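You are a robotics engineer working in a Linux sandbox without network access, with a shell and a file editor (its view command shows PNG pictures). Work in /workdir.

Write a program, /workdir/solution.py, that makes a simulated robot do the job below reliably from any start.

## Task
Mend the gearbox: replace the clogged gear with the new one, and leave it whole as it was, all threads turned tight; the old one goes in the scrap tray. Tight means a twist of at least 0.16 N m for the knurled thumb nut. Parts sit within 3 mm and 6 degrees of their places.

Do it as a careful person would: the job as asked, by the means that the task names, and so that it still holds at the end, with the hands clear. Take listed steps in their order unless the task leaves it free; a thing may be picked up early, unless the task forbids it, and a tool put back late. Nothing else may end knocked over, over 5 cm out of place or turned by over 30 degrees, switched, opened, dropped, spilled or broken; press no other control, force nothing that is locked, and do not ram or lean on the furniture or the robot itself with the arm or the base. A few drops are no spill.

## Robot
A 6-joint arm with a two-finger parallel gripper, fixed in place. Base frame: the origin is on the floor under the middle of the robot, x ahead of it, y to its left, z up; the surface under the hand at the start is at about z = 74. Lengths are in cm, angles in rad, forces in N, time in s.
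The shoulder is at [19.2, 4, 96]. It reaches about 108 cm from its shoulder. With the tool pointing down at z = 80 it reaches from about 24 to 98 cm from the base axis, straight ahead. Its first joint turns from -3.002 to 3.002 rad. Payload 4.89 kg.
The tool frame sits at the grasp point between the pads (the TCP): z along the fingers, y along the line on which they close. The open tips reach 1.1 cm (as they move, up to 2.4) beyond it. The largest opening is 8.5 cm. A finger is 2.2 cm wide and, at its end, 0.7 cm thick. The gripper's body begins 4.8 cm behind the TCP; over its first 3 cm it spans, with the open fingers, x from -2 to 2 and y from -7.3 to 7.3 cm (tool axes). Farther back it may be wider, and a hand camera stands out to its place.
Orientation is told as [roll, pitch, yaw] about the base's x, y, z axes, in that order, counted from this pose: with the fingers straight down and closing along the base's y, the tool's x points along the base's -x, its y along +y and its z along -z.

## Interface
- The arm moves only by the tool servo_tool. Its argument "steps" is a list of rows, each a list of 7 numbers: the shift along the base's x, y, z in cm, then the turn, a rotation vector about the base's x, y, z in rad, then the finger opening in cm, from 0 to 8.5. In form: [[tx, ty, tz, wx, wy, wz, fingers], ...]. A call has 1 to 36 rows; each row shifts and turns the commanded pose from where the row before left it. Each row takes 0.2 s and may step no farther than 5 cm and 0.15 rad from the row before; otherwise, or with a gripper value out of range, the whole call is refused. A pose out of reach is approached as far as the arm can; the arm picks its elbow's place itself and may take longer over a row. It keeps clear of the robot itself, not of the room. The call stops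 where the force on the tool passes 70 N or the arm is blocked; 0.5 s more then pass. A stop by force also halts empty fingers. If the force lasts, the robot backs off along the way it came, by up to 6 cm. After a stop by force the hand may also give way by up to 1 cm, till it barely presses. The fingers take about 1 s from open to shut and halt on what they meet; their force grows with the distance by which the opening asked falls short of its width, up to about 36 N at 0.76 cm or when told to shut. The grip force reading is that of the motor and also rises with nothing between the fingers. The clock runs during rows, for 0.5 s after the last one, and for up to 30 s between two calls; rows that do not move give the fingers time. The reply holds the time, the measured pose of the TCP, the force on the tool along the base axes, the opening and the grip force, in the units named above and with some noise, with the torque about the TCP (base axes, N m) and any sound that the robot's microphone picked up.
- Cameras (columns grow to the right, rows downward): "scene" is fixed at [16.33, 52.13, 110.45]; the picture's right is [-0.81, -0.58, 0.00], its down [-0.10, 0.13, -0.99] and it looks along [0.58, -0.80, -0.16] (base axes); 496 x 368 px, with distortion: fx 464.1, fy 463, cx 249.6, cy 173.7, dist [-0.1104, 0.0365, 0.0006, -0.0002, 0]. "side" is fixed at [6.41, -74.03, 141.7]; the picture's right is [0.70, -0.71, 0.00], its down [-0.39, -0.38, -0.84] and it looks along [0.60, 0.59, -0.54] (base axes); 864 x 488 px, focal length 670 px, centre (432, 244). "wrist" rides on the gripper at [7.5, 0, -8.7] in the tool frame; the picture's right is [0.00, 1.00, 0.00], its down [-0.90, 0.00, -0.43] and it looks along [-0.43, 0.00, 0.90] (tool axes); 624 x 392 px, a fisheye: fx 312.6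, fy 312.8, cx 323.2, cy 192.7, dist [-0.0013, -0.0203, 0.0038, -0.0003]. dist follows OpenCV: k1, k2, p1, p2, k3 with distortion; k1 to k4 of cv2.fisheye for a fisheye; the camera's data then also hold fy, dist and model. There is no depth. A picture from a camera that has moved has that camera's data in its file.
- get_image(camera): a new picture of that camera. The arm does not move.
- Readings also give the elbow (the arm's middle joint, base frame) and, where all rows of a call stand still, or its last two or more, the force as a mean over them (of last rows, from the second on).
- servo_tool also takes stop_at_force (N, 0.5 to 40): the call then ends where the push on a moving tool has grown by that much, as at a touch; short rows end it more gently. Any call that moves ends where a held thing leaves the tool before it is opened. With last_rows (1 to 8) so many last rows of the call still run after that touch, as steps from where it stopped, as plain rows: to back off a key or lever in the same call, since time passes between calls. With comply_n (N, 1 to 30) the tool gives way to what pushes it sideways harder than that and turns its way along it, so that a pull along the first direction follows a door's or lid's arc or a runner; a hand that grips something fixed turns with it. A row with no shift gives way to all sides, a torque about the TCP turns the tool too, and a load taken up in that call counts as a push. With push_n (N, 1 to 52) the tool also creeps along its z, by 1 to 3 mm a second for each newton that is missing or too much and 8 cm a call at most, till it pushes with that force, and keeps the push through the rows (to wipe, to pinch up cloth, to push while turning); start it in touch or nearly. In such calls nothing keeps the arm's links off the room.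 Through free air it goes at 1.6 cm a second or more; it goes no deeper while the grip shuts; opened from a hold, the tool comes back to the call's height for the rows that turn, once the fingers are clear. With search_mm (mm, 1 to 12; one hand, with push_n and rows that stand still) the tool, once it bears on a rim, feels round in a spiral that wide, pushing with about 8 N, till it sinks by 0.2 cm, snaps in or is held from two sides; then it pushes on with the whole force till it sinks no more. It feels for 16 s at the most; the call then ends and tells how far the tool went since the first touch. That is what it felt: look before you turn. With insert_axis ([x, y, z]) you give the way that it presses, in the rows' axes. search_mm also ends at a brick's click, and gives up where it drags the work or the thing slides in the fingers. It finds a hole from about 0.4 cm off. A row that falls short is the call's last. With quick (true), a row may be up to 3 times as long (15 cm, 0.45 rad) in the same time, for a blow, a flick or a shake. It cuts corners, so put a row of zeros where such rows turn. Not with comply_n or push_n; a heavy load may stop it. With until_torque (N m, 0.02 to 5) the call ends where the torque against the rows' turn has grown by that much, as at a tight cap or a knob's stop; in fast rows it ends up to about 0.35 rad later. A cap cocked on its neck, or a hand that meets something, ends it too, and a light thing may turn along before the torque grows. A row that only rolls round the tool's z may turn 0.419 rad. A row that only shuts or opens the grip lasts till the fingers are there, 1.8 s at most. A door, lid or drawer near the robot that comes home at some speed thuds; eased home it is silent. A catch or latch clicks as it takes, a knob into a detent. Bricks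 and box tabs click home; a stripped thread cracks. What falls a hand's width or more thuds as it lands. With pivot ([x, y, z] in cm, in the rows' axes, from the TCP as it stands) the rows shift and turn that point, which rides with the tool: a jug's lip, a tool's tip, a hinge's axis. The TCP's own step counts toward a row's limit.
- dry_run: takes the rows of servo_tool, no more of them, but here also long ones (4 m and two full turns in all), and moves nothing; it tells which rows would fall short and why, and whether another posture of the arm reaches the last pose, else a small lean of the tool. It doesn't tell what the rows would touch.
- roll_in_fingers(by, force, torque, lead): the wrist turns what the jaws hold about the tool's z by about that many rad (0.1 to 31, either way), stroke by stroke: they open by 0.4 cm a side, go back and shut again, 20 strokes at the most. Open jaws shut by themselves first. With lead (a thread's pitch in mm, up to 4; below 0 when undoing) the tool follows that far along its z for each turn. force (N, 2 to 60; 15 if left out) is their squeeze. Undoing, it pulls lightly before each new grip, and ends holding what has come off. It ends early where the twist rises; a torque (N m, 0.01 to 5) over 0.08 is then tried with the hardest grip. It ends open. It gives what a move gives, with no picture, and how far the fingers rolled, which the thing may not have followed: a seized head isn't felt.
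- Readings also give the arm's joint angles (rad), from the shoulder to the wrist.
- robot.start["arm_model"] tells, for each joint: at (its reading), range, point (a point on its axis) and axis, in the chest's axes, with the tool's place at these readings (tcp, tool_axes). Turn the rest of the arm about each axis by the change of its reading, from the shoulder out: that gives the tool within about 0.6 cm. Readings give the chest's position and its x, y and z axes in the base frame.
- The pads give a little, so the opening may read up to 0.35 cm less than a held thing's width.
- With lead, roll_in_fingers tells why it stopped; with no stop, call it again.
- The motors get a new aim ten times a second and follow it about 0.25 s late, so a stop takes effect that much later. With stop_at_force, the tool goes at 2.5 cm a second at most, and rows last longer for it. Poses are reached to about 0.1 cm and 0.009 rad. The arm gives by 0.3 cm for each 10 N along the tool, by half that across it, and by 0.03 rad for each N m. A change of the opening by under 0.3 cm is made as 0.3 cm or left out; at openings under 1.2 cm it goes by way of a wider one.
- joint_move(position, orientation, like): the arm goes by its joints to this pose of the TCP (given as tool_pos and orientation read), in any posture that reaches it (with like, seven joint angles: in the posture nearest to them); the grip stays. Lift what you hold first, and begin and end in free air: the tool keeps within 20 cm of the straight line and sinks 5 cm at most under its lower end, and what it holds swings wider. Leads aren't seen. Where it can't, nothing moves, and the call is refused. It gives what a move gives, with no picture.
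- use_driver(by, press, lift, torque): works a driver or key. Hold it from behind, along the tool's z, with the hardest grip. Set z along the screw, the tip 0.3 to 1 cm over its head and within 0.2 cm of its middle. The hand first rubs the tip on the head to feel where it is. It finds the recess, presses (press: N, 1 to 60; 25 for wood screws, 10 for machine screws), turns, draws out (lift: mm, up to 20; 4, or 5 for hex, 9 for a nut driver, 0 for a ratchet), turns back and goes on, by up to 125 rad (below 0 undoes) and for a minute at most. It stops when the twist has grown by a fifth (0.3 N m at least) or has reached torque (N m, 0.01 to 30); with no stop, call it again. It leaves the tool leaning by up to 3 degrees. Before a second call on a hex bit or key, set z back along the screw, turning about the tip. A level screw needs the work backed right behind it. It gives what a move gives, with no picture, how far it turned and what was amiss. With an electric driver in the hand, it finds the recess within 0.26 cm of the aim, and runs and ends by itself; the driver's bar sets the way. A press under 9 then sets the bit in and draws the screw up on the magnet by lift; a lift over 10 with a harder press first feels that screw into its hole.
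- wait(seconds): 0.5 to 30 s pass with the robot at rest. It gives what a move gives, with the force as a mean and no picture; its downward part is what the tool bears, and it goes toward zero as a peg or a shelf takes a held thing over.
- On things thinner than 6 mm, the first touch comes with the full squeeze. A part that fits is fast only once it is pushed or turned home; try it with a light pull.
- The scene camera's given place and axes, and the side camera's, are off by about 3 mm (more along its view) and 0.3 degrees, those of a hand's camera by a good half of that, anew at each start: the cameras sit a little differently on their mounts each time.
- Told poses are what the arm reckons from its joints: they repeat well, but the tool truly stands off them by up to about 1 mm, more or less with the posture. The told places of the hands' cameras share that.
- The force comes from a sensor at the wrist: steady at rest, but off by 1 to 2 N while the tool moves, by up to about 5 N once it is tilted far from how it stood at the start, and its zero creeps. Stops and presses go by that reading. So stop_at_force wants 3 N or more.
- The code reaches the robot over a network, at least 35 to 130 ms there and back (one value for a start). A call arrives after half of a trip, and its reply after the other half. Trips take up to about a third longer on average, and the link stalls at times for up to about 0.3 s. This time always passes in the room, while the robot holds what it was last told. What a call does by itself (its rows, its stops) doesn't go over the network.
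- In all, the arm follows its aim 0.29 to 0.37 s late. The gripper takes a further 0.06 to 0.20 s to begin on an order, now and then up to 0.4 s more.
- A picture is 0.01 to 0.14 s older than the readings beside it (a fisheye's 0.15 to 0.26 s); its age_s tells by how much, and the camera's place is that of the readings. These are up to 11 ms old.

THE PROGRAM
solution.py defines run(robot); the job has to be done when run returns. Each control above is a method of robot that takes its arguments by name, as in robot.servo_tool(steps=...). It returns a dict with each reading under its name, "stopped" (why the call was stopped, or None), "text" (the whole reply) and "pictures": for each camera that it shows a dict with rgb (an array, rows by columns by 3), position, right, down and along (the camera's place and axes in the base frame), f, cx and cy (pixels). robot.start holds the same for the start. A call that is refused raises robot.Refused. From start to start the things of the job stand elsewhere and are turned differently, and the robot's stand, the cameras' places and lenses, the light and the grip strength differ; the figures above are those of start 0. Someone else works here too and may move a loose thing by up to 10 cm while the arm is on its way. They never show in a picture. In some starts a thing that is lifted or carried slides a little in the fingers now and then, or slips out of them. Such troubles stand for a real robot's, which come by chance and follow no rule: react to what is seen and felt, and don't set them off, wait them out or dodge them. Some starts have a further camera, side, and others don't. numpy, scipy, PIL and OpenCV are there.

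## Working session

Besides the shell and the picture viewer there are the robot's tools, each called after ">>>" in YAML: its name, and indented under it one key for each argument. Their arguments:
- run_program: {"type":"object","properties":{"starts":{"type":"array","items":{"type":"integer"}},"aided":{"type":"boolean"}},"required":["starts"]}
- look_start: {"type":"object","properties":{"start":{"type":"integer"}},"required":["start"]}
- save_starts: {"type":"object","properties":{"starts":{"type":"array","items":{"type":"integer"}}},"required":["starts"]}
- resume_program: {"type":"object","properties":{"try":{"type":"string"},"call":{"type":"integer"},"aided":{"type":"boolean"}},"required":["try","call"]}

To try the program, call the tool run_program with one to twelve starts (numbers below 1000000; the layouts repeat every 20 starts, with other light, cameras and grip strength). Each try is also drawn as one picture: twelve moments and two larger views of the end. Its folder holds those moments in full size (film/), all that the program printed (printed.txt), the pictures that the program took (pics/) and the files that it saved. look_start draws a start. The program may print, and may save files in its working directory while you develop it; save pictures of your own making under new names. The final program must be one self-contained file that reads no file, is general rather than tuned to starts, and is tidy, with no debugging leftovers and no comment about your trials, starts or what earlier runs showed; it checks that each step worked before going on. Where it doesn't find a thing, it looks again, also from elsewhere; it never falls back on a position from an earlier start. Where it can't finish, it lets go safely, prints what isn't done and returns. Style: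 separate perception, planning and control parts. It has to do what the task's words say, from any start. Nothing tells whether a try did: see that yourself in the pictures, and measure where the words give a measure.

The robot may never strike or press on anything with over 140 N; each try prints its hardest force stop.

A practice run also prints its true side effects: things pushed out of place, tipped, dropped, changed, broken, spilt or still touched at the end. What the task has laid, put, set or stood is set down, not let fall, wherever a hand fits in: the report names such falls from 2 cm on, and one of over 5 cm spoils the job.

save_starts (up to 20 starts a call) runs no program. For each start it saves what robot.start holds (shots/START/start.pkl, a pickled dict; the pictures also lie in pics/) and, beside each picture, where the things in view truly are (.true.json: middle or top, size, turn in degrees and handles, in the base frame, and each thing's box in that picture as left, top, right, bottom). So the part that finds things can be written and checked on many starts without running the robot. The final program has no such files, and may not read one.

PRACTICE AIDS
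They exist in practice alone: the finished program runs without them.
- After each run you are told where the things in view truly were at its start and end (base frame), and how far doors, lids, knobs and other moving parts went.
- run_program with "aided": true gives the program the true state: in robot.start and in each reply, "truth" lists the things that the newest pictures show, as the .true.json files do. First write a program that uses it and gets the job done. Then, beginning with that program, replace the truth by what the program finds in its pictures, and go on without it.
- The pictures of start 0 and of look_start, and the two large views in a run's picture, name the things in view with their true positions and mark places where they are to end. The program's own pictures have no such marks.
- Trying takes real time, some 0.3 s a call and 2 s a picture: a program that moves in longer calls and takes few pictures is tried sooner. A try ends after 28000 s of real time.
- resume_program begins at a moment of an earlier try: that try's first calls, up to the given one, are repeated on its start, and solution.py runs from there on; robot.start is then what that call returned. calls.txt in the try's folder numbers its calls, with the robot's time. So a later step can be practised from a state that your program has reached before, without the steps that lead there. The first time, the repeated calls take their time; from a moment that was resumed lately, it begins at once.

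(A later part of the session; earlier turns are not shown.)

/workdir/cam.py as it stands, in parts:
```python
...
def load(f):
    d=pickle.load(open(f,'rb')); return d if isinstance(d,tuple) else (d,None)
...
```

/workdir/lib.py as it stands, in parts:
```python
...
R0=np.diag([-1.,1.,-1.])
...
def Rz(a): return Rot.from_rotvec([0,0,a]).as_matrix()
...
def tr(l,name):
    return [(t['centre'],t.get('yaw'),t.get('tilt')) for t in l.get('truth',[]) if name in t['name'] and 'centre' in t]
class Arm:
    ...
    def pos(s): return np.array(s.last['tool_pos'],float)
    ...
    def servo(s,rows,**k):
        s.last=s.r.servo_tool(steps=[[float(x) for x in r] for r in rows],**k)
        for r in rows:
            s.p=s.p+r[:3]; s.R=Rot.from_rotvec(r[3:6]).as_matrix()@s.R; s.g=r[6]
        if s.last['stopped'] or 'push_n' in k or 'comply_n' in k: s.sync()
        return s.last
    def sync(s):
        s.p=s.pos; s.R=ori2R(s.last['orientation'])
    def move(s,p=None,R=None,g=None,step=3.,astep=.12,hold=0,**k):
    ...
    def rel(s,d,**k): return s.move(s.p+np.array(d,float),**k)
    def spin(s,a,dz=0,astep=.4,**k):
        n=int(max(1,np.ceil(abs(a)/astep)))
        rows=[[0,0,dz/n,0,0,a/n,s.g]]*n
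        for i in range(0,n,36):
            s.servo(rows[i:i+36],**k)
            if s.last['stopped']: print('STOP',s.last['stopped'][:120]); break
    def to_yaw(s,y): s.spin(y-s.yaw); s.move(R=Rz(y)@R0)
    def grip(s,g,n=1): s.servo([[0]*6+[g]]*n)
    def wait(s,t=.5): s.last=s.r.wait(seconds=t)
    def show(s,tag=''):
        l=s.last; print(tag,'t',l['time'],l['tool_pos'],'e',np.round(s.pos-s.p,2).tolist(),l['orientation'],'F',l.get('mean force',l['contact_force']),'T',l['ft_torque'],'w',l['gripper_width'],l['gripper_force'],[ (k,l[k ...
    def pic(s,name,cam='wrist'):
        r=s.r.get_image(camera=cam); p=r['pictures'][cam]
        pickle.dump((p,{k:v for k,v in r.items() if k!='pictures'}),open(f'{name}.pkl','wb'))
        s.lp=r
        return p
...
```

```bash
cd /workdir; d=$(ls -d runs/* | tail -1); echo $d; tail -1 $d/calls.txt; head -c 1800 $d/printed.txt
```

```text
runs/010_start0
691 857.5 s get_image
[([-0.02, -0.03, -0.03], [0.008, -0.0, 0.005]), ([-0.02, -0.03, -0.03], [0.0, -0.006, -0.005]), ([0.04, 0.02, -0.06], [-0.005, 0.001, -0.004]), ([-0.04, -0.03, 0.04], [0.002, 0.007, 0.005]), ([-0.02, 0.1, 0.05], [0.001, -0.006, 0.004])]
[([0.03, 0.02, 0.0], [0.001, -0.006, 0.004]), ([-0.01, 0.11, 0.0], [-0.004, 0.002, -0.004]), ([-0.06, -0.04, -0.01], [0.008, -0.001, -0.004]), ([0.04, 0.0, -0.01], [-0.004, 0.002, 0.005]), ([-0.02, -0.06, 0.11], [0.0, -0.006, -0.004])]
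 t 594.1 [63.93, -30.44, 76.55] e [0.03, 0.06, -0.1] [0.003, 0.003, 1.054] F [-0.01, -0.92, -0.28] T [0.09, -0.01, -0.01] w 1.79 35.4 
[([63.8, -30.5, 86.6], 106.0, 0)]
[([0.04, -0.02, 0.07], [0.0, -0.006, -0.004]), ([-0.01, 0.03, -0.05], [0.002, 0.007, 0.005]), ([0.02, -0.04, 0.09], [0.001, -0.006, -0.004]), ([-0.01, 0.05, -0.02], [-0.005, 0.001, 0.004]), ([-0.1, -0.02, -0.02], [0.002, 0.007, -0.004])]
[([63.1, -15.0, 84.6], 106.0, 1)]
gear (0, 0) start [ 0.03 -0.04] end [0.03 0.03] 84.97 [0.0, -0.6, 0.1] False
gear (0.06, 0) start [ 0.05 -0.03] end [0.06 0.04] 85.12 [-2.0, 2.3, 0.9] False
gear (0.12, 0) start [0.1  0.04] end [0.08 0.06] 84.96 [-0.5, -0.9, 0.0] False
gear (0.18, 0) start [0.16 0.06] end [0.1  0.09] 85.68 [-0.4, -0.6, -0.3] True
gear (0.25, 0) start [0.26 0.03] end [0.26 0.03] 85.83 [-0.9, -0.7, -0.4] True
gear (-0.06, 0) start [0. 0.] end [-0.01  0.02] 85.05 [0.7, 0.9, 0.6] False
gear (-0.12, 0) start [-0.1  -0.04] end [-0.12 -0.05] 85.84 [0.0, -0.5, 0.2] True
gear (-0.18, 0) start [-0.13 -0.05] end [-0.14 -0.03] 85.84 [-0.3, -0.6, -0.4] True
gear (-0.25, 0) start [-0.26  0.  ] end [-0.24  0.02] 85.83 [-0.1, -0.6, 0.5] True
gear (0, 0.1) start [-0.04  0.14] end [0.01 0.12] 85.01 [0.1, -0.8, -0.4] False
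gear (0, 0.18) start [-0.08  0.2 ] end [0.   0.18] 85.03 [1.4, -3.2, 0.4] False
gear (0
```

```bash
cd /workdir; cat > body.py <<'E'
def run(robot):
    a=Arm(robot)
    G=np.array([63.,-15,0])
    a.move(G+[0,0,92],R0,hold=2)
    log=[]
    def L(tag): log.append((tag,a.p.copy(),a.pos,a.last['orientation'],a.last['joint angles']))
    for ax in range(3):
        for sg in [1]*8+[-1]*8:
            d=np.zeros(3); d[ax]=.03*sg; a.rel(d); L(f'ax{ax}')
    for i in range(4): a.rel([0,0,0],hold=2); L('hold')
    for step in (.1,.3,1):
      for i in range(4):
        a.rel([0,0,1.5]); L('up'); a.rel([0,0,-1.5],step=step); L(f'down{step}')
    pickle.dump(log,open('log.pkl','wb'))
    a.move([48.05,8,92],R0,g=3); a.move([48.05,8,77.3],hold=2); a.pic('big_at'); a.grip(0); a.pic('big_grip'); a.move([48.05,8,89]); a.move(G+[0,0,88]); a.pic('big_over'); print(tr(a.lp,'reduction'))
    a.move(G+[0,0.03,87]); a.move(G+[0,0.03,85.9],step=.1,stop_at_force=5); a.show('in')
    for an in [0,.033,.066,.098,.131,.164,.196]:
        a.sync(); a.move([a.p[0],a.p[1],85.9],Rz(an)@R0); a.move([a.p[0],a.p[1],84.3],step=.1,stop_at_force=5); a.show(f'mesh{an}'); a.pic(f'mesh{an}')
    a.grip(3); a.rel([0,0,8]); a.pic('big_left'); print(tr(a.lp,'reduction'))
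E
cat lib.py body.py > solution.py
```

```text
(no output)
```

>>> resume_program:
  try: "runs/010_start0"
  call: 691
  aided: true

```text
start 0: the program ran to its end; ended at 982 s after 111 calls; force stops 0; side effects: none; picture: runs/011_start0/film.png
truly, at the start (base frame, cm): new gear middle [63.8, -30.4, 74.7], turned 106.0 degrees; filament guide middle [63.0, -15.7, 80.7], turned -90.0 degrees; large reduction gear middle [63.0, -15.0, 82.4], turned -90.0 degrees; gear cover middle [63.0, -15.0, 82.6], turned -90.0 degrees; bracket fan middle [63.0, -15.0, 84.4], turned -90.0 degrees; knurled thumb nut middle [58.8, -15.0, 85.2], turned -90.0 degrees; knurled thumb nut middle [67.2, -15.0, 85.2], turned -90.0 degrees; clogged gear middle [63.0, -15.0, 80.5], turned -90.0 degrees; scrap tray top [69.0, -45.0, 74.4], turned -90.0 degrees
truly, at the end (base frame, cm): new gear middle [63.0, -15.0, 80.5], turned 106.0 degrees; filament guide middle [63.0, -15.8, 80.7], turned -90.0 degrees; large reduction gear middle [63.0, -15.0, 82.4], turned -79.0 degrees; gear cover middle [48.0, -1.0, 75.1], turned -90.0 degrees; bracket fan middle [48.0, -11.9, 74.7], turned -90.0 degrees; knurled thumb nut middle [48.0, -28.0, 75.2], turned -100.0 degrees; knurled thumb nut middle [48.0, -22.0, 75.2], turned -102.0 degrees; clogged gear middle [63.1, -42.0, 74.7], turned -82.0 degrees; scrap tray top [69.0, -45.0, 74.4], turned -90.0 degrees; leaflet middle [91.9, -10.9, 87.3], turned -99.0 degrees; scrap tray middle [69.0, -45.0, 75.5], turned -90.0 degrees
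[([63.1, -15.0, 85.6], -90.0, 0)]
in t 953.4 [62.95, -14.95, 85.83] e [-0.05, 0.02, -0.07] [-0.005, -0.003, 0.002] F [-1.2, -0.3, 0.0] T [0.02, -0.12, -0.01] w 1.79 35.6 
STOP stopped in row 16: the force on the tool changed by as much as was ask
mesh0 t 958.0 [62.96, -14.97, 84.8] e [0.0, 0.0, 0.0] [0.002, 0.002, 0.002] F [-0.4, -0.4, 0.4] T [0.04, -0.08, 0.02] w 1.79 35.5 
STOP stopped in row 16: the force on the tool changed by as much as was ask
mesh0.033 t 962.7 [62.97, -14.97, 84.8] e [0.0, 0.0, 0.0] [0.002, 0.002, 0.028] F [-0.5, -0.5, -0.5] T [0.06, -0.1, 0.01] w 1.79 35.6 
STOP stopped in row 10: the force on the tool changed by as much as was ask
mesh0.066 t 966.2 [62.98, -14.95, 85.31] e [0.0, 0.0, 0.0] [-0.005, -0.004, 0.063] F [-1.1, -0.3, -1.6] T [0.07, -0.16, -0.14] w 1.79 36.2 
STOP stopped in row 8: the force on the tool changed by as much as was aske
mesh0.098 t 969.2 [62.96, -14.97, 85.57] e [0.0, 0.0, 0.0] [0.004, 0.0, 0.094] F [-0.9, -0.4, -0.1] T [0.06, -0.16, -0.1] w 1.79 35.4 
STOP stopped in row 4: the force on the tool changed by as much as was aske
mesh0.131 t 971.5 [62.94, -14.95, 85.74] e [0.0, 0.0, 0.0] [-0.007, 0.003, 0.14] F [-0.9, -0.6, 0.2] T [0.08, -0.11, 0.0] w 1.79 35.9 
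STOP stopped in row 8: the force on the tool changed by as much as was aske
mesh0.164 t 974.6 [62.87, -14.95, 85.49] e [0.0, 0.0, 0.0] [0.005, 0.003, 0.161] F [-0.8, -0.4, -0.5] T [0.04, -0.04, 0.0] w 1.79 35.5 
STOP stopped in row 15: the force on the tool changed by as much as was ask
mesh0.196 t 979.1 [62.93, -15.0, 84.79] e [0.0, 0.0, 0.0] [0.0, -0.003, 0.199] F [-1.5, -0.8, 0.3] T [0.03, -0.06, 0.03] w 1.79 35.6 
[([63.0, -15.0, 82.4], -79.0, 0)]
```

```bash
cd /workdir; d=$(ls -d runs/* | tail -1); echo $d; tail -1 $d/calls.txt; python3 -c "
import pickle,numpy as np
l=pickle.load(open('$d/log.pkl','rb'))
q0=np.array(l[0][4])
for t,c,p,o,q in l: print(t,np.round((c-[63,-15,92])*100).astype(int),np.round((p-c)*100).astype(int),np.round(np.array(o)*1000).astype(int),np.round((np.array(q)-q0)*1000).astype(int))
"
```

```text
runs/011_start0
802 981.7 s get_image
ax0 [3 0 0] [ 1  0 -4] [-6 -3  2] [0 0 0 0 0 0 0]
ax0 [6 0 0] [-2  0 -3] [-6 -3  2] [0 0 0 0 0 0 0]
ax0 [9 0 0] [-5  0 -3] [-6 -3  2] [0 0 0 0 0 0 0]
ax0 [12  0  0] [ 1  8 -4] [-6 -3  2] [ 2  2  0 -2  0  0  2]
ax0 [15  0  0] [-2  8 -3] [-6 -3  2] [ 2  2  0 -2  0  0  2]
ax0 [18  0  0] [-1  0 -4] [-6 -3  2] [ 2  4  0 -4 -1  0  0]
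ax0 [21  0  0] [-4  0 -4] [-6 -3  2] [ 2  2  0 -4  0  0  0]
ax0 [24  0  0] [ 2  5 -5] [-6 -3  2] [ 3  4  0 -5 -1  0  2]
ax0 [21  0  0] [ 5  5 -5] [-6 -3  2] [ 3  4  0 -5 -1  0  2]
ax0 [18  0  0] [ 2 -1 -3] [-6 -3  2] [ 2  2  0 -4  0  0  0]
ax0 [15  0  0] [ 5 -1 -4] [-6 -3  2] [ 2  2  0 -4  0  0  0]
ax0 [12  0  0] [-1  6 -2] [-6 -3  2] [ 2  0  0 -2  0  0  2]
ax0 [9 0 0] [ 2  6 -3] [-6 -3  2] [ 2  2  0 -2  0  0  2]
ax0 [6 0 0] [-2 -1 -2] [-6 -3  2] [0 0 0 0 0 0 0]
ax0 [3 0 0] [ 1 -1 -2] [-6 -3  2] [0 0 0 0 0 0 0]
ax0 [0 0 0] [ 4 -1 -2] [-6 -3  2] [0 0 0 0 0 0 0]
ax1 [0 3 0] [-1  6 -4] [-6 -3  2] [ 2 -2  0  3  2  0  0]
ax1 [0 6 0] [-1  3 -5] [-6 -3  2] [ 2 -2  0  3  2  0  0]
ax1 [0 9 0] [-1  0 -5] [-6 -3  2] [ 2 -2  0  3  2  0  0]
ax1 [ 0 12  0] [-1 -3 -5] [-6 -3  2] [ 2 -2  0  3  2  0  0]
ax1 [ 0 15  0] [-1  9 -4] [-6 -3  2] [ 3 -2  0  3  2  0  2]
ax1 [ 0 18  0] [-1  6 -3] [-6 -3  2] [ 3 -2  0  3  2  0  2]
ax1 [ 0 21  0] [-1  3 -3] [-6 -3  2] [ 3 -2  0  3  2  0  2]
ax1 [ 0 24  0] [-1  0 -3] [-6 -3  2] [ 3 -2  0  3  2  0  2]
ax1 [ 0 21  0] [-1  3 -4] [-6 -3  2] [ 3 -2  0  3  2  0  2]
ax1 [ 0 18  0] [-1  6 -3] [-6 -3  2] [ 3 -2  0  3  2  0  2]
ax1 [ 0 15  0] [-1  9 -3] [-6 -3  2] [ 3 -2  0  3  2  0  2]
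ax1 [ 0 12  0] [-1 12 -3] [-6 -3  2] [ 3 -2  0  3  2  0  2]
ax1 [0 9 0] [ 0  0 -3] [-6 -3  2] [ 2 -2  0  3  2  0  0]
ax1 [0 6 0] [ 0  3 -3] [-6 -3  2] [ 2 -2  0  3  2  0  0]
ax1 [0 3 0] [ 0  6 -3] [-6 -3  2] [ 2 -2  0  3  2  0  0]
ax1 [0 0 0] [ 0  9 -3] [-6 -3  2] [ 2 -2  0  3  2  0  0]
ax2 [0 0 3] [ 0  9 -6] [-6 -3  2] [ 2 -2  0  3  2  0  0]
ax2 [0 0 6] [ 0  9 -9] [-6 -3  2] [ 2 -2  0  3  2  0  0]
ax2 [0 0 9] [ 4  0 -2] [-6 -3  2] [ 0 -2  0  0 -1  0  0]
ax2 [ 0  0 12] [ 5 -1 -5] [-6 -3  2] [ 0 -2  0  0 -1  0  0]
ax2 [ 0  0 15] [ 4  0 -8] [-6 -3  2] [ 0 -2  0  0 -1  0  0]
ax2 [ 0  0 18] [  5   0 -11] [-6 -3  2] [ 0 -2  0  0 -1  0  0]
ax2 [ 0  0 21] [ 2  0 -6] [-6 -3  2] [ 0 -3  0 -2 -5  0  0]
ax2 [ 0  0 24] [ 2 -1 -9] [-6 -3  2] [ 0 -3  0 -2 -5  0  0]
ax2 [ 0  0 21] [ 2 -1 -6] [-6 -3  2] [ 0 -3  0 -2 -5  0  0]
ax2 [ 0  0 18] [ 2 -1 -3] [-6 -3  2] [ 0 -3  0 -2 -5  0  0]
ax2 [ 0  0 15] [ 5  0 -9] [-6 -3  2] [ 0 -2  0  0 -1  0  0]
ax2 [ 0  0 12] [ 4  0 -5] [-6 -3  2] [ 0 -2  0  0 -1  0  0]
ax2 [0 0 9] [ 4  0 -2] [-6 -3  2] [ 0 -2  0  0 -1  0  0]
ax2 [0 0 6] [ 3  0 -9] [-6 -3  2] [0 0 0 0 0 0 0]
ax2 [0 0 3] [ 2  0 -6] [-6 -3  2] [0 0 0 0 0 0 0]
ax2 [0 0 0] [ 2  0 -3] [-6 -3  2] [0 0 0 0 0 0 0]
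hold [0 0 0] [ 2  0 -3] [-6 -3  2] [0 0 0 0 0 0 0]
hold [0 0 0] [ 2  0 -3] [-6 -3  2] [0 0 0 0 0 0 0]
hold [0 0 0] [ 2  0 -3] [-6 -3  2] [0 0 0 0 0 0 0]
hold [0 0 0] [ 2  0 -3] [-6 -3  2] [0 0 0 0 0 0 0]
up [  0   0 150] [1 0 0] [-6 -3  2] [  0 -19   0 -17 -36   0   0]
down0.1 [0 0 0] [ 1  1 -2] [-6 -3  2] [ 0 -2  0  2  0  0 -2]
up [  0   0 150] [-1  2 -1] [-6 -3  2] [  0 -19   0 -17 -36   0  -2]
down0.1 [0 0 0] [-1 -2 -7] [-6 -3  2] [ 0 -2  0  2  2  0 -2]
up [  0   0 150] [-1  0 -5] [-6 -3  2] [  0 -19   0 -17 -35   0  -2]
down0.1 [0 0 0] [-3 -2  0] [-6 -3  2] [ 0 -2  0  2  0  0 -2]
up [  0   0 150] [-4  0 -6] [-6 -3  2] [  0 -19   0 -16 -35   0  -2]
down0.1 [0 0 0] [-2  0  0] [-6 -3  2] [ 0 -2  0  2  0  0 -2]
up [  0   0 150] [-3  0 -2] [-6 -3  2] [  0 -21   0 -17 -35   0  -2]
down0.3 [0 0 0] [-3  1 -4] [-6 -3  2] [ 0 -2  0  3  2  0 -2]
up [  0   0 150] [-5  2 -5] [-6 -3  2] [  0 -21   0 -16 -35   0  -2]
down0.3 [0 0 0] [-4  2 -8] [-6 -3  2] [ 0 -2  0  3  4  0 -2]
up [  0   0 150] [-6  1 -6] [-6 -3  2] [  0 -21   0 -16 -35   0  -2]
down0.3 [0 0 0] [-4  7 -4] [-6 -3  2] [ 2 -2  0  3  2  0  0]
up [  0   0 150] [ 3  1 -4] [-6 -3  2] [  0 -19   0 -19 -36   0   0]
down0.3 [0 0 0] [ 0  2 -6] [-6 -3  2] [0 0 0 2 2 0 0]
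up [  0   0 150] [-1  4 -9] [-6 -3  2] [  0 -19   0 -17 -35   0   0]
down1 [0 0 0] [ 0  2 -2] [-6 -3  2] [ 0 -2  0  2  2  0  0]
up [  0   0 150] [-2  3 -6] [-6 -3  2] [  0 -19   0 -16 -35   0   0]
down1 [0 0 0] [ 0  3 -6] [-6 -3  2] [ 0 -2  0  2  2  0  0]
up [  0   0 150] [-5  4 -5] [-6 -3  2] [  0 -21   0 -16 -35   0   0]
down1 [0 0 0] [-3  4 -8] [-6 -3  2] [ 0 -2  0  3  2  0  0]
up [  0   0 150] [-5  4 -7] [-6 -3  2] [  0 -21   0 -16 -35   0   0]
down1 [0 0 0] [-3  6 -3] [-6 -3  2] [ 0 -2  0  2  0  0  0]
```

```bash
cd /workdir
cat > body.py <<'E'
def run(robot):
    a=Arm(robot)
    G=np.array([63.,-15,0])
    a.move([48.03,-1.02,92],R0,g=6.8); a.move([48.03,-1.02,77.5],hold=2); a.pic('cover_at'); a.grip(0); a.pic('cover_grip'); a.move([48.03,-1.02,90]); a.move(G+[0,0,90]); a.move(G+[0,0.03,88.9],hold=2); a.pic('cover_over')
    a.move(G+[0,0.03,84.3],step=.15,stop_at_force=5); a.show('cover seat'); a.grip(6.5); a.rel([0,0,6],hold=2); a.pic('cover_left'); print(tr(a.lp,'cover'))
    a.move([47.95,-11.9,92],R0,g=5.5); a.move([47.95,-11.9,76.5],hold=2); a.pic('fan_at'); a.grip(0); a.pic('fan_grip'); a.move([47.95,-11.9,89]); a.move(G+[0,0,89]); a.move(G+[0,0.03,87.9],hold=2); a.pic('fan_over')
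    a.move(G+[0,0.03,85.5],step=.15,stop_at_force=5); a.show('fan seat'); a.grip(5.5); a.rel([0,0,6],hold=2); a.pic('fan_left'); print(tr(a.lp,'fan'))
    for k,(dx,park) in enumerate([(-4.2,[47.98,-28.02]),(4.2,[48,-22.03])]):
        a.move(park+[92],R0,g=3.6); a.move(park+[77.75],hold=2); a.pic(f'nut{k}_at'); a.grip(0); a.move(park+[90]); a.move(G+[dx,0.03,90]); a.spin(a.q6+2.85); a.move(G+[dx,0.03,89.2],hold=2); a.pic(f'nut{k}_over')
        a.move(G+[dx,0.03,87.8],step=.1,stop_at_force=4); a.show('touch'); a.pic(f'nut{k}_touch'); print(tr(a.lp,'nut'))
        z=a.pos[2]
        a.rel([0,0,-.12])
        for i in range(9):
            if i==0:
                for j in range(4): a.spin(-1.42,dz=-.023); a.show('  q')
            else: a.spin(a.q6-2.85,dz=-.09,until_torque=.12,astep=.4 if i<5 else .2); a.show('turn')
            if a.last['stopped']: break
            if i<2:
                z=a.pos[2]; a.rel([0,0,.3],hold=3); a.show('   pull'); a.rel([0,0,-.3])
            a.grip(3.5); a.spin(a.q6+2.85); a.grip(0)
        a.wait(); a.show('after')
        for j in range(6 if k==0 else 14):
            a.spin(-.04); a.wait(); a.show('  more')
        a.grip(3.5); a.pic(f'nut{k}_end'); print(tr(a.lp,'nut'))
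        a.grip(0)
        for j in range(5):
            a.spin(.012); a.wait(); a.show('  back')
        a.grip(3.5); a.rel([0,0,4]); a.to_yaw(0)
E
cat lib.py body.py > solution.py
```

```text
(no output)
```

>>> resume_program:
  try: "runs/011_start0"
  call: 802
  aided: true

```text
start 0: the program ran to its end; ended at 1273 s after 190 calls; force stops 0; side effects: none; picture: runs/012_start0/film.png
truly, at the start (base frame, cm): new gear middle [63.8, -30.4, 74.7], turned 106.0 degrees; filament guide middle [63.0, -15.7, 80.7], turned -90.0 degrees; large reduction gear middle [63.0, -15.0, 82.4], turned -90.0 degrees; gear cover middle [63.0, -15.0, 82.6], turned -90.0 degrees; bracket fan middle [63.0, -15.0, 84.4], turned -90.0 degrees; knurled thumb nut middle [58.8, -15.0, 85.2], turned -90.0 degrees; knurled thumb nut middle [67.2, -15.0, 85.2], turned -90.0 degrees; clogged gear middle [63.0, -15.0, 80.5], turned -90.0 degrees; scrap tray top [69.0, -45.0, 74.4], turned -90.0 degrees
truly, at the end (base frame, cm): new gear middle [63.0, -15.0, 80.5], turned 106.0 degrees; filament guide middle [63.0, -15.8, 80.7], turned -90.0 degrees; large reduction gear middle [63.0, -15.0, 82.4], turned -79.0 degrees; gear cover middle [63.0, -15.0, 82.6], turned -90.0 degrees; bracket fan middle [63.0, -15.0, 84.4], turned -90.0 degrees; knurled thumb nut middle [58.8, -14.9, 85.2], turned 14.0 degrees; knurled thumb nut middle [67.2, -14.9, 85.2], turned -2.0 degrees; clogged gear middle [63.1, -42.0, 74.7], turned -82.0 degrees; scrap tray top [69.0, -45.0, 74.4], turned -90.0 degrees; leaflet middle [91.9, -10.9, 87.3], turned -99.0 degrees; scrap tray middle [69.0, -45.0, 75.5], turned -90.0 degrees
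, -1.445] F [-1.13, -0.5, 0.03] T [0.1, -0.22, 0.05] w 2.32 36.0 
  more t 1235.4 [67.21, -14.97, 87.37] e [0.01, 0.0, 0.0] [0.004, -0.001, -1.478] F [-0.66, -0.62, -0.03] T [0.14, -0.01, 0.04] w 2.32 36.1 
  more t 1237.3 [67.21, -14.97, 87.37] e [0.01, 0.0, 0.0] [0.003, -0.002, -1.522] F [-0.75, -0.81, 0.16] T [0.1, -0.19, 0.07] w 2.32 35.6 
  more t 1239.2 [67.21, -14.97, 87.37] e [0.01, 0.0, 0.0] [0.004, -0.002, -1.562] F [-0.97, -0.72, 0.2] T [0.18, 0.01, 0.08] w 2.32 35.6 
  more t 1241.1 [67.21, -14.97, 87.37] e [0.01, 0.0, 0.0] [0.002, -0.002, -1.601] F [-0.89, -0.83, 0.09] T [0.05, -0.25, 0.09] w 2.32 35.9 
  more t 1243.0 [67.21, -14.97, 87.37] e [0.01, 0.0, 0.0] [0.0, -0.002, -1.642] F [-0.97, -0.98, 0.06] T [0.19, -0.24, 0.08] w 2.32 36.0 
  more t 1244.8 [67.21, -14.97, 87.37] e [0.01, 0.0, 0.0] [0.0, -0.002, -1.685] F [-1.07, -0.57, 0.39] T [0.08, -0.08, 0.09] w 2.32 35.8 
  more t 1246.7 [67.21, -14.97, 87.37] e [0.01, 0.0, 0.0] [0.0, 0.0, -1.716] F [-0.95, -0.83, 0.71] T [0.02, -0.23, 0.1] w 2.32 35.2 
  more t 1248.8 [67.2, -14.97, 87.37] e [0.0, 0.0, 0.0] [0.005, -0.002, -1.761] F [-0.83, -0.58, 0.49] T [0.1, -0.11, 0.08] w 2.32 35.5 
  more t 1250.7 [67.2, -14.97, 87.36] e [0.0, 0.0, -0.01] [0.004, -0.002, -1.801] F [-0.93, -0.74, 0.29] T [0.09, -0.1, 0.11] w 2.32 34.9 
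  more t 1252.6 [67.2, -14.97, 87.36] e [0.0, 0.0, -0.01] [0.004, -0.002, -1.841] F [-1.14, -0.71, 0.27] T [0.02, -0.16, 0.14] w 2.37 35.7 
  more t 1254.5 [67.2, -14.97, 87.36] e [0.0, 0.0, -0.01] [0.002, -0.002, -1.883] F [-0.93, -0.59, 0.62] T [0.04, -0.18, 0.14] w 2.37 35.8 
  more t 1256.3 [67.2, -14.96, 87.36] e [0.0, 0.01, -0.01] [0.002, -0.002, -1.92] F [-0.96, -0.43, 0.15] T [0.04, -0.34, 0.08] w 2.37 36.0 
[([58.8, -14.9, 85.2], 14.0, 0), ([67.2, -14.9, 85.2], -2.0, 0)]
  back t 1260.8 [67.19, -14.96, 87.42] e [-0.01, 0.01, 0.05] [0.0, -0.002, -1.911] F [-0.67, -0.44, 2.14] T [0.07, -0.12, -0.07] w 2.37 35.7 
  back t 1262.7 [67.19, -14.96, 87.41] e [-0.01, 0.01, 0.04] [0.0, -0.002, -1.902] F [-0.68, -0.37, 2.45] T [0.15, -0.05, -0.04] w 2.37 35.5 
  back t 1264.5 [67.19, -14.96, 87.4] e [-0.01, 0.01, 0.03] [0.0, -0.002, -1.89] F [-0.47, -0.36, 2.54] T [0.01, -0.1, -0.04] w 2.37 36.5 
  back t 1266.4 [67.19, -14.96, 87.4] e [-0.01, 0.01, 0.03] [0.0, -0.002, -1.881] F [-0.38, -0.44, 0.02] T [0.05, -0.18, -0.04] w 2.37 36.2 
  back t 1268.3 [67.19, -14.96, 87.4] e [-0.01, 0.01, 0.03] [0.0, -0.002, -1.864] F [-0.83, -0.54, 0.21] T [0.05, -0.29, -0.04] w 2.37 36.4
```

```bash
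cd /workdir; d=$(ls -d runs/* | tail -1); echo $d; tail -1 $d/calls.txt; sed -E 's/ e \[[^]]*\]//; s/ t [0-9.]+//' $d/printed.txt | cut -c1-150 | head -62
```

```text
runs/012_start0
992 1273.1 s servo_tool
STOP stopped in row 29: the force on the tool changed by as much as was ask
cover seat [63.06, -15.0, 85.06] [0.002, 0.002, 0.0] F [-1.1, -0.2, 0.3] T [0.0, -0.17, -0.01] w 5.41 35.0 
[([63.0, -15.0, 82.6], -90.0, 0)]
STOP stopped in row 15: the force on the tool changed by as much as was ask
fan seat [62.99, -14.98, 86.23] [-0.003, 0.002, 0.0] F [-0.8, -0.5, 1.2] T [0.05, -0.12, -0.01] w 4.0 35.0 
[([63.1, -15.0, 84.4], -90.0, 0)]
STOP stopped in row 12: the force on the tool changed by as much as was ask
touch [58.79, -14.92, 88.27] [0.005, -0.002, 2.328] F [-0.9, -0.8, 0.9] T [0.13, -0.12, -0.03] w 2.32 36.0 
[([58.8, -14.9, 85.7], 33.0, 0), ([48.0, -22.0, 75.2], -102.0, 0)]
  q [58.83, -14.93, 88.25] [0.0, -0.002, 0.906] F [-0.9, -1.1, 2.9] T [0.11, -0.15, 0.04] w 2.32 35.8 
  q [58.84, -14.96, 88.22] [0.001, -0.005, -0.513] F [0.7, -3.2, 2.6] T [0.13, -0.08, 0.03] w 2.32 35.5 
  q [58.8, -14.96, 88.2] [0.002, -0.009, -1.93] F [-2.4, -3.7, 5.5] T [0.14, -0.1, 0.01] w 2.32 35.8 
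  q [58.79, -14.93, 88.18] [0.002, -0.009, 2.928] F [-4.0, -1.9, 5.9] T [0.13, -0.17, 0.01] w 2.32 35.4 
   pull [58.79, -14.93, 88.19] [0.0, -0.01, 2.928] F [-2.84, -2.94, -1.46] T [0.12, -0.2, -0.03] w 2.32 36.0 
turn [58.78, -14.93, 87.93] [0.003, -0.007, 2.907] F [-3.0, -2.3, 2.7] T [0.06, -0.16, 0.0] w 2.37 35.9 
   pull [58.78, -14.93, 87.93] [0.002, -0.008, 2.907] F [-1.42, -3.88, -4.26] T [0.18, -0.2, -0.01] w 2.37 35.6 
turn [58.77, -14.93, 87.76] [0.001, -0.009, 2.908] F [-3.2, -2.3, 1.0] T [0.08, -0.18, 0.02] w 2.32 35.6 
turn [58.79, -14.93, 87.64] [0.0, -0.007, 2.904] F [-3.4, -2.5, 4.2] T [0.14, -0.17, -0.01] w 2.37 35.6 
turn [58.79, -14.94, 87.48] [0.0, -0.002, 2.913] F [-1.2, -0.3, 3.3] T [0.08, -0.15, 0.02] w 2.32 35.9 
turn [58.81, -14.95, 87.41] [0.002, -0.005, 2.911] F [-1.0, -0.6, 0.1] T [0.08, -0.16, 0.03] w 2.37 35.9 
STOP stopped in row 20: the torque grew by the amount asked; the commanded pose is now the measured one
turn [58.79, -14.94, 87.44] [0.0, -0.007, -1.316] F [-1.2, -0.9, 0.4] T [0.06, -0.13, -0.12] w 2.32 35.7 
after [58.79, -14.94, 87.44] [0.0, -0.007, -1.312] F [-0.97, -0.54, 0.25] T [0.12, -0.18, -0.04] w 2.32 35.6 
  more [58.79, -14.94, 87.44] [0.0, -0.007, -1.355] F [-0.82, -1.07, -0.01] T [0.12, -0.06, 0.04] w 2.32 35.8 
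  more [58.79, -14.94, 87.44] [0.0, -0.007, -1.393] F [-1.11, -0.6, 0.06] T [0.15, -0.23, 0.05] w 2.32 35.7 
  more [58.79, -14.94, 87.44] [0.0, -0.007, -1.435] F [-0.96, -0.38, 0.43] T [0.09, -0.26, 0.03] w 2.32 35.3 
  more [58.79, -14.94, 87.44] [0.0, -0.007, -1.47] F [-1.11, -0.71, 0.28] T [0.05, -0.15, 0.03] w 2.32 36.0 
  more [58.79, -14.94, 87.44] [0.0, -0.007, -1.513] F [-0.9, -0.94, 0.74] T [0.2, -0.19, 0.04] w 2.32 36.3 
  more [58.79, -14.94, 87.44] [0.0, -0.007, -1.553] F [-0.74, -0.49, 0.53] T [0.01, -0.12, 0.06] w 2.32 35.7 
[([58.8, -14.9, 85.2], 10.0, 0), ([48.0, -22.0, 75.2], -102.0, 0)]
  back [58.79, -14.95, 87.45] [0.0, -0.007, -1.545] F [-0.65, -0.38, 0.66] T [-0.08, -0.03, -0.02] w 2.32 35.7 
  back [58.79, -14.94, 87.45] [0.0, -0.007, -1.534] F [-0.68, -0.35, 0.66] T [-0.01, -0.01, -0.07] w 2.32 35.8 
  back [58.79, -14.94, 87.45] [0.0, -0.007, -1.519] F [-0.66, -0.35, 0.39] T [0.18, -0.15, -0.05] w 2.32 35.6 
  back [58.79, -14.95, 87.45] [0.0, -0.007, -1.51] F [-0.72, -0.34, 0.31] T [0.03, -0.15, -0.04] w 2.32 36.0 
  back [58.79, -14.95, 87.45] [-0.002, -0.007, -1.494] F [-0.84, -0.3, 0.24] T [0.13, -0.25, -0.05] w 2.32 35.7 
STOP stopped in row 12: the force on the tool changed by as much as was ask
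touch [67.21, -14.93, 88.21] [0.002, 0.0, 2.401] F [-1.1, -0.1, 0.0] T [0.09, -0.14, 0.02] w 2.32 36.4 
[([58.8, -14.9, 85.2], 14.0, 0), ([67.2, -15.0, 85.7], 36.0, 0)]
  q [67.2, -14.94, 88.19] [0.001, 0.0, 0.974] F [-1.3, -0.6, 2.9] T [0.11, -0.14, 0.04] w 2.32 35.8 
  q [67.19, -14.93, 88.17] [0.002, 0.0, -0.448] F [-1.9, -0.4, 4.8] T [0.08, -0.13, 0.03] w 2.32 35.9 
  q [67.19, -14.93, 88.13] [0.002, 0.0, -1.862] F [-1.8, -0.5, 4.7] T [0.09, -0.14, 0.03] w 2.32 35.9 
  q [67.2, -14.94, 88.12] [0.001, 0.0, 2.998] F [-1.4, -0.6, 4.7] T [0.15, -0.07, 0.02] w 2.32 35.8 
   pull [67.2, -14.94, 88.12] [0.001, 0.0, 2.998] F [-0.53, -0.97, -2.42] T [0.1, -0.14, -0.03] w 2.32 35.2 
turn [67.21, -14.93, 87.89] [0.0, -0.002, 2.981] F [-1.4, -0.7, 3.1] T [0.13, -0.16, 0.02] w 2.37 36.1 
   pull [67.21, -14.93, 87.89] [0.0, -0.002, 2.985] F [-0.75, -1.13, -4.91] T [0.11, -0.2, -0.01] w 2.37 35.9 
turn [67.2, -14.92, 87.71] [0.002, -0.002, 2.974] F [-0.9, -0.6, 2.8] T [0.08, -0.15, 0.02] w 2.32 35.7 
turn [67.2, -14.93, 87.57] [0.002, -0.002, 2.97] F [-1.2, -0.5, 2.8] T [0.1, -0.16, 0.05] w 2.37 36.0 
turn [67.2, -14.92, 87.41] [0.003, -0.002, 2.972] F [-0.9, -0.4, 2.2] T [0.07, -0.16, 0.03] w 2.32 36.4 
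turn [67.2, -14.94, 87.37] [0.002, 0.0, 2.969] F [-0.6, -0.6, 0.5] T [0.12, -0.14, 0.01] w 2.37 36.0 
STOP stopped in row 20: the torque grew by the amount asked; the commanded pose is now the measured one
turn [67.2, -14.97, 87.37] [0.005, -0.002, -1.37] F [0.1, -1.4, 0.0] T [0.07, -0.08, -0.17] w 2.32 36.0 
after [67.2, -14.97, 87.37] [0.005, -0.001, -1.365] F [-0.68, -0.76, 0.28] T [0.01, -0.12, -0.05] w 2.32 35.7 
  more [67.21, -14.97, 87.37] [0.005, -0.002, -1.404] F [-1.09, -0.21, -0.01] T [0.02, -0.19, 0.08] w 2.32 35.4 
  more [67.21, -14.97, 87.37] [0.003, -0.002, -1.445] F [-1.13, -0.5, 0.03] T [0.1, -0.22, 0.05] w 2.32 36.0 
  more [67.21, -14.97, 87.37] [0.004, -0.001, -1.478] F [-0.66, -0.62, -0.03] T [0.14, -0.01, 0.04] w 2.32 36.1 
  more [67.21, -14.97, 87.37] [0.003, -0.002, -1.522] F [-0.75, -0.81, 0.16] T [0.1, -0.19, 0.07] w 2.32 35.6 
  more [67.21, -14.97, 87.37] [0.004, -0.002, -1.562] F [-0.97, -0.72, 0.2] T [0.18, 0.01, 0.08] w 2.32 35.6 
  more [67.21, -14.97, 87.37] [0.002, -0.002, -1.601] F [-0.89, -0.83, 0.09] T [0.05, -0.25, 0.09] w 2.32 35.9 
  more [67.21, -14.97, 87.37] [0.0, -0.002, -1.642] F [-0.97, -0.98, 0.06] T [0.19, -0.24, 0.08] w 2.32 36.0 
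  more [67.21, -14.97, 87.37] [0.0, -0.002, -1.685] F [-1.07, -0.57, 0.39] T [0.08, -0.08, 0.09] w 2.32 35.8 
  more [67.21, -14.97, 87.37] [0.0, 0.0, -1.716] F [-0.95, -0.83, 0.71] T [0.02, -0.23, 0.1] w 2.32 35.2 
  more [67.2, -14.97, 87.37] [0.005, -0.002, -1.761] F [-0.83, -0.58, 0.49] T [0.1, -0.11, 0.08] w 2.32 35.5 
```

```bash
cd /workdir; cat > body.py <<'E'
def run(robot):
    a=Arm(robot); a.g=3.5
    G=np.array([63.,-15,0])
    a.move(G+[4.2,0.05,91],R0); a.spin(a.q6+2.8); a.move(G+[4.2,0.05,87.6],hold=2)
    y0=a.yaw
    for T in [.08,.12,.16,.2,.25,.3,.35,.4,.5,.6,.7,.8]:
        a.grip(0,1); a.wait()
        a.servo([[0,0,0,0,0,-.03,0]]*36,until_torque=T); t=a.last
        a.wait(); w=a.last['ft_torque'][2]
        a.grip(3.3); a.pic('x')
        print(T,'ang',round(np.degrees(y0-a.yaw),1),'tz',t['ft_torque'][2],w,(t['stopped'] or '')[:18],tr(a.lp,'nut')[1],[l for l in t['text'].split('\n') if 'sound' in l or 'hear' in l])
        if a.q6>1.9: break
    a.rel([0,0,4]); a.to_yaw(0)
    a.move(G+[-4.2,0.05,91],R0); a.move(G+[-4.2,0.05,87.6],hold=2)
    r=robot.roll_in_fingers(by=3,lead=1,force=30,torque=0.25); a.last=r; print(r['text']); a.pic('x'); print(tr(a.lp,'nut'))
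E
cat lib.py body.py > solution.py
```

```text
(no output)
```

>>> resume_program:
  try: "runs/012_start0"
  call: 992
  aided: true

```text
start 0: the program ran to its end; ended at 1407 s after 76 calls; force stops 0; side effects: none; picture: runs/013_start0/film.png
truly, at the start (base frame, cm): new gear middle [63.8, -30.4, 74.7], turned 106.0 degrees; filament guide middle [63.0, -15.7, 80.7], turned -90.0 degrees; large reduction gear middle [63.0, -15.0, 82.4], turned -90.0 degrees; gear cover middle [63.0, -15.0, 82.6], turned -90.0 degrees; bracket fan middle [63.0, -15.0, 84.4], turned -90.0 degrees; knurled thumb nut middle [58.8, -15.0, 85.2], turned -90.0 degrees; knurled thumb nut middle [67.2, -15.0, 85.2], turned -90.0 degrees; clogged gear middle [63.0, -15.0, 80.5], turned -90.0 degrees; scrap tray top [69.0, -45.0, 74.4], turned -90.0 degrees
truly, at the end (base frame, cm): new gear middle [63.0, -15.0, 80.5], turned 106.0 degrees; filament guide middle [63.0, -15.8, 80.7], turned -90.0 degrees; large reduction gear middle [63.0, -15.0, 82.4], turned -79.0 degrees; gear cover middle [63.0, -15.0, 82.6], turned -90.0 degrees; bracket fan middle [63.0, -15.0, 84.4], turned -90.0 degrees; knurled thumb nut middle [58.8, -14.9, 85.2], turned -1.0 degrees; knurled thumb nut middle [67.2, -14.9, 85.2], turned -17.0 degrees; clogged gear middle [63.1, -42.0, 74.7], turned -82.0 degrees; scrap tray top [69.0, -45.0, 74.4], turned -90.0 degrees; leaflet middle [91.9, -10.9, 87.3], turned -99.0 degrees; scrap tray middle [69.0, -45.0, 75.5], turned -90.0 degrees
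0.08 ang -0.2 tz -0.2 -0.01 stopped in row 2:  ([67.2, -14.9, 85.2], -1.0, 0) []
0.12 ang -0.2 tz -0.18 0.0 stopped in row 2:  ([67.2, -14.9, 85.2], -1.0, 0) []
0.16 ang 0.4 tz -0.21 -0.08 stopped in row 3:  ([67.2, -14.9, 85.2], -1.0, 0) []
0.2 ang 12.5 tz -0.13 -0.06 stopped in row 8:  ([67.2, -14.9, 85.2], -2.0, 0) []
0.25 ang 13.8 tz -0.15 -0.04 stopped in row 3:  ([67.2, -14.9, 85.2], -2.0, 0) []
0.3 ang 15.0 tz -0.14 -0.08 stopped in row 3:  ([67.2, -14.9, 85.2], -2.0, 0) []
0.35 ang 76.8 tz 0.13 0.03  ([67.2, -14.9, 85.2], -6.0, 0) []
0.4 ang 138.9 tz 0.15 0.11  ([67.2, -15.0, 85.2], -9.0, 0) []
0.5 ang 200.7 tz 0.15 0.1  ([67.2, -15.0, 85.2], -12.0, 0) []
0.6 ang 262.8 tz 0.15 0.16  ([67.2, -15.0, 85.2], -15.0, 0) []
0.7 ang 324.7 tz 0.21 0.07  ([67.2, -15.0, 85.2], -17.0, 0) []
time: 1406.8
tool_pos: [58.8, -14.93, 87.64]
orientation: [-0.002, 0.002, -0.213]
contact_force: [-0.6, -0.2, 0.1]
mean force: [-0.54, -0.21, 0.03]
ft_torque: [0.01, -0.09, -0.01]
gripper_width: 3.52
gripper_force: 0.0
joint angles: [-0.522, 0.305, 0.0, 1.946, 2.251, 1.573, -0.309]
elbow: [17.4, -5.8, 136.5]
chest position: [-0.0, -0.01, 96.01]
chest axes: [[1.0, 0.0, 0.0], [0.0, 1.0, 0.0], [0.0, 0.0, 1.0]]
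fingers rolled: 0.017
strokes: 2
stopped: the twist at the wrist rose to the torque asked for
[([58.8, -14.9, 85.2], -1.0, 0), ([67.2, -14.9, 85.2], -17.0, 0)]
```

```bash
cd /workdir; d=$(ls -d runs/* | tail -1); echo $d; grep ang $d/printed.txt | cut -c1-190
```

```text
runs/013_start0
0.08 ang -0.2 tz -0.2 -0.01 stopped in row 2:  ([67.2, -14.9, 85.2], -1.0, 0) []
0.12 ang -0.2 tz -0.18 0.0 stopped in row 2:  ([67.2, -14.9, 85.2], -1.0, 0) []
0.16 ang 0.4 tz -0.21 -0.08 stopped in row 3:  ([67.2, -14.9, 85.2], -1.0, 0) []
0.2 ang 12.5 tz -0.13 -0.06 stopped in row 8:  ([67.2, -14.9, 85.2], -2.0, 0) []
0.25 ang 13.8 tz -0.15 -0.04 stopped in row 3:  ([67.2, -14.9, 85.2], -2.0, 0) []
0.3 ang 15.0 tz -0.14 -0.08 stopped in row 3:  ([67.2, -14.9, 85.2], -2.0, 0) []
0.35 ang 76.8 tz 0.13 0.03  ([67.2, -14.9, 85.2], -6.0, 0) []
0.4 ang 138.9 tz 0.15 0.11  ([67.2, -15.0, 85.2], -9.0, 0) []
0.5 ang 200.7 tz 0.15 0.1  ([67.2, -15.0, 85.2], -12.0, 0) []
0.6 ang 262.8 tz 0.15 0.16  ([67.2, -15.0, 85.2], -15.0, 0) []
0.7 ang 324.7 tz 0.21 0.07  ([67.2, -15.0, 85.2], -17.0, 0) []
joint angles: [-0.522, 0.305, 0.0, 1.946, 2.251, 1.573, -0.309]
```

```bash
cd /workdir; cat > body.py <<'E'
def run(robot):
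    a=Arm(robot); a.g=3.5
    G=np.array([63.,-15,0])
    def st(tag,k,rows,**kw):
        y0=a.yaw; a.grip(0,1); a.servo(rows,**kw); t=a.last; y1=a.yaw; a.grip(3.3); a.pic('x')
        print(tag,'ang',round(np.degrees(y1-y0),1),'tz',t['ft_torque'][2],(t['stopped'] or '')[:18],tr(a.lp,'nut')[k][1])
    rot=lambda w,n:[[0,0,0,0,0,w,0]]*n
    a.move(G+[4.2,0.05,91],R0); a.move(G+[4.2,0.05,87.7],hold=2)
    for i in range(5): st('tight',1,rot(-.03,3))
    st('tight slow',1,rot(-.03,20)); st('tight fast',1,rot(-.3,3));  st('tight fast',1,rot(-.3,3))
    for i in range(8): st('loose',1,rot(.05,3))
    for i in range(12): st('retight',1,rot(-.05,3))
    a.rel([0,0,4]); a.to_yaw(0)
    a.move(G+[-4.2,0.05,91],R0); a.move(G+[-4.2,0.05,87.7],hold=2)
    for T in [.1,.13,.16,.19,.22,.25,.28]: st(f'loose {T}',0,rot(.03,4),until_torque=T)
E
cat lib.py body.py > solution.py
```

```text
(no output)
```

>>> run_program:
  starts: [0]
  aided: true

```text
start 0: the program ran to its end; ended at 153 s after 147 calls; force stops 0; side effects: none; picture: runs/014_start0/film.png
truly, at the start (base frame, cm): new gear middle [63.8, -30.4, 74.7], turned 106.0 degrees; filament guide middle [63.0, -15.7, 80.7], turned -90.0 degrees; large reduction gear middle [63.0, -15.0, 82.4], turned -90.0 degrees; gear cover middle [63.0, -15.0, 82.6], turned -90.0 degrees; bracket fan middle [63.0, -15.0, 84.4], turned -90.0 degrees; knurled thumb nut middle [58.8, -15.0, 85.2], turned -90.0 degrees; knurled thumb nut middle [67.2, -15.0, 85.2], turned -90.0 degrees; clogged gear middle [63.0, -15.0, 80.5], turned -90.0 degrees; scrap tray top [69.0, -45.0, 74.4], turned -90.0 degrees
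truly, at the end (base frame, cm): new gear middle [63.8, -30.4, 74.7], turned 106.0 degrees; filament guide middle [63.0, -15.7, 80.7], turned -90.0 degrees; large reduction gear middle [63.0, -15.0, 82.4], turned -90.0 degrees; gear cover middle [63.0, -14.9, 82.6], turned -90.0 degrees; bracket fan middle [63.0, -15.0, 84.4], turned -90.0 degrees; knurled thumb nut middle [58.8, -15.0, 85.2], turned -43.0 degrees; knurled thumb nut middle [67.2, -15.0, 85.2], turned -124.0 degrees; clogged gear middle [63.0, -15.0, 80.5], turned -90.0 degrees; scrap tray top [69.0, -45.0, 74.4], turned -90.0 degrees; leaflet middle [91.9, -10.9, 87.3], turned -99.0 degrees; scrap tray middle [69.0, -45.0, 75.5], turned -90.0 degrees
tight ang -4.8 tz 0.1  -95.0
tight ang -4.6 tz 0.13  -100.0
tight ang -5.0 tz 0.16  -105.0
tight ang -4.6 tz 0.15  -106.0
tight ang -5.0 tz 0.17  -107.0
tight slow ang -34.6 tz 0.15  -123.0
tight fast ang -51.3 tz 0.1  -127.0
tight fast ang -51.4 tz 0.15  -128.0
loose ang 8.0 tz -0.19  -126.0
loose ang 8.3 tz -0.19  -117.0
loose ang 8.6 tz -0.16  -109.0
loose ang 8.7 tz -0.1  -100.0
loose ang 8.6 tz -0.08  -91.0
loose ang 8.3 tz -0.05  -83.0
loose ang 8.4 tz -0.04  -74.0
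loose ang 8.2 tz -0.03  -66.0
retight ang -8.6 tz 0.05  -74.0
retight ang -8.4 tz 0.07  -83.0
retight ang -8.6 tz 0.07  -91.0
retight ang -8.6 tz 0.11  -97.0
retight ang -8.4 tz 0.15  -103.0
retight ang -7.8 tz 0.21  -110.0
retight ang -8.2 tz 0.28  -116.0
retight ang -8.0 tz 0.21  -119.0
retight ang -8.1 tz 0.19  -120.0
retight ang -7.7 tz 0.28  -121.0
retight ang -9.0 tz 0.21  -124.0
retight ang -8.5 tz 0.08  -124.0
loose 0.1 ang 5.6 tz 0.08 stopped in row 4:  -85.0
loose 0.13 ang 7.0 tz -0.02  -78.0
loose 0.16 ang 6.9 tz -0.02  -71.0
loose 0.19 ang 6.8 tz -0.04  -64.0
loose 0.22 ang 6.9 tz -0.03  -57.0
loose 0.25 ang 6.7 tz -0.02  -50.0
loose 0.28 ang 7.1 tz 0.0  -43.0
```

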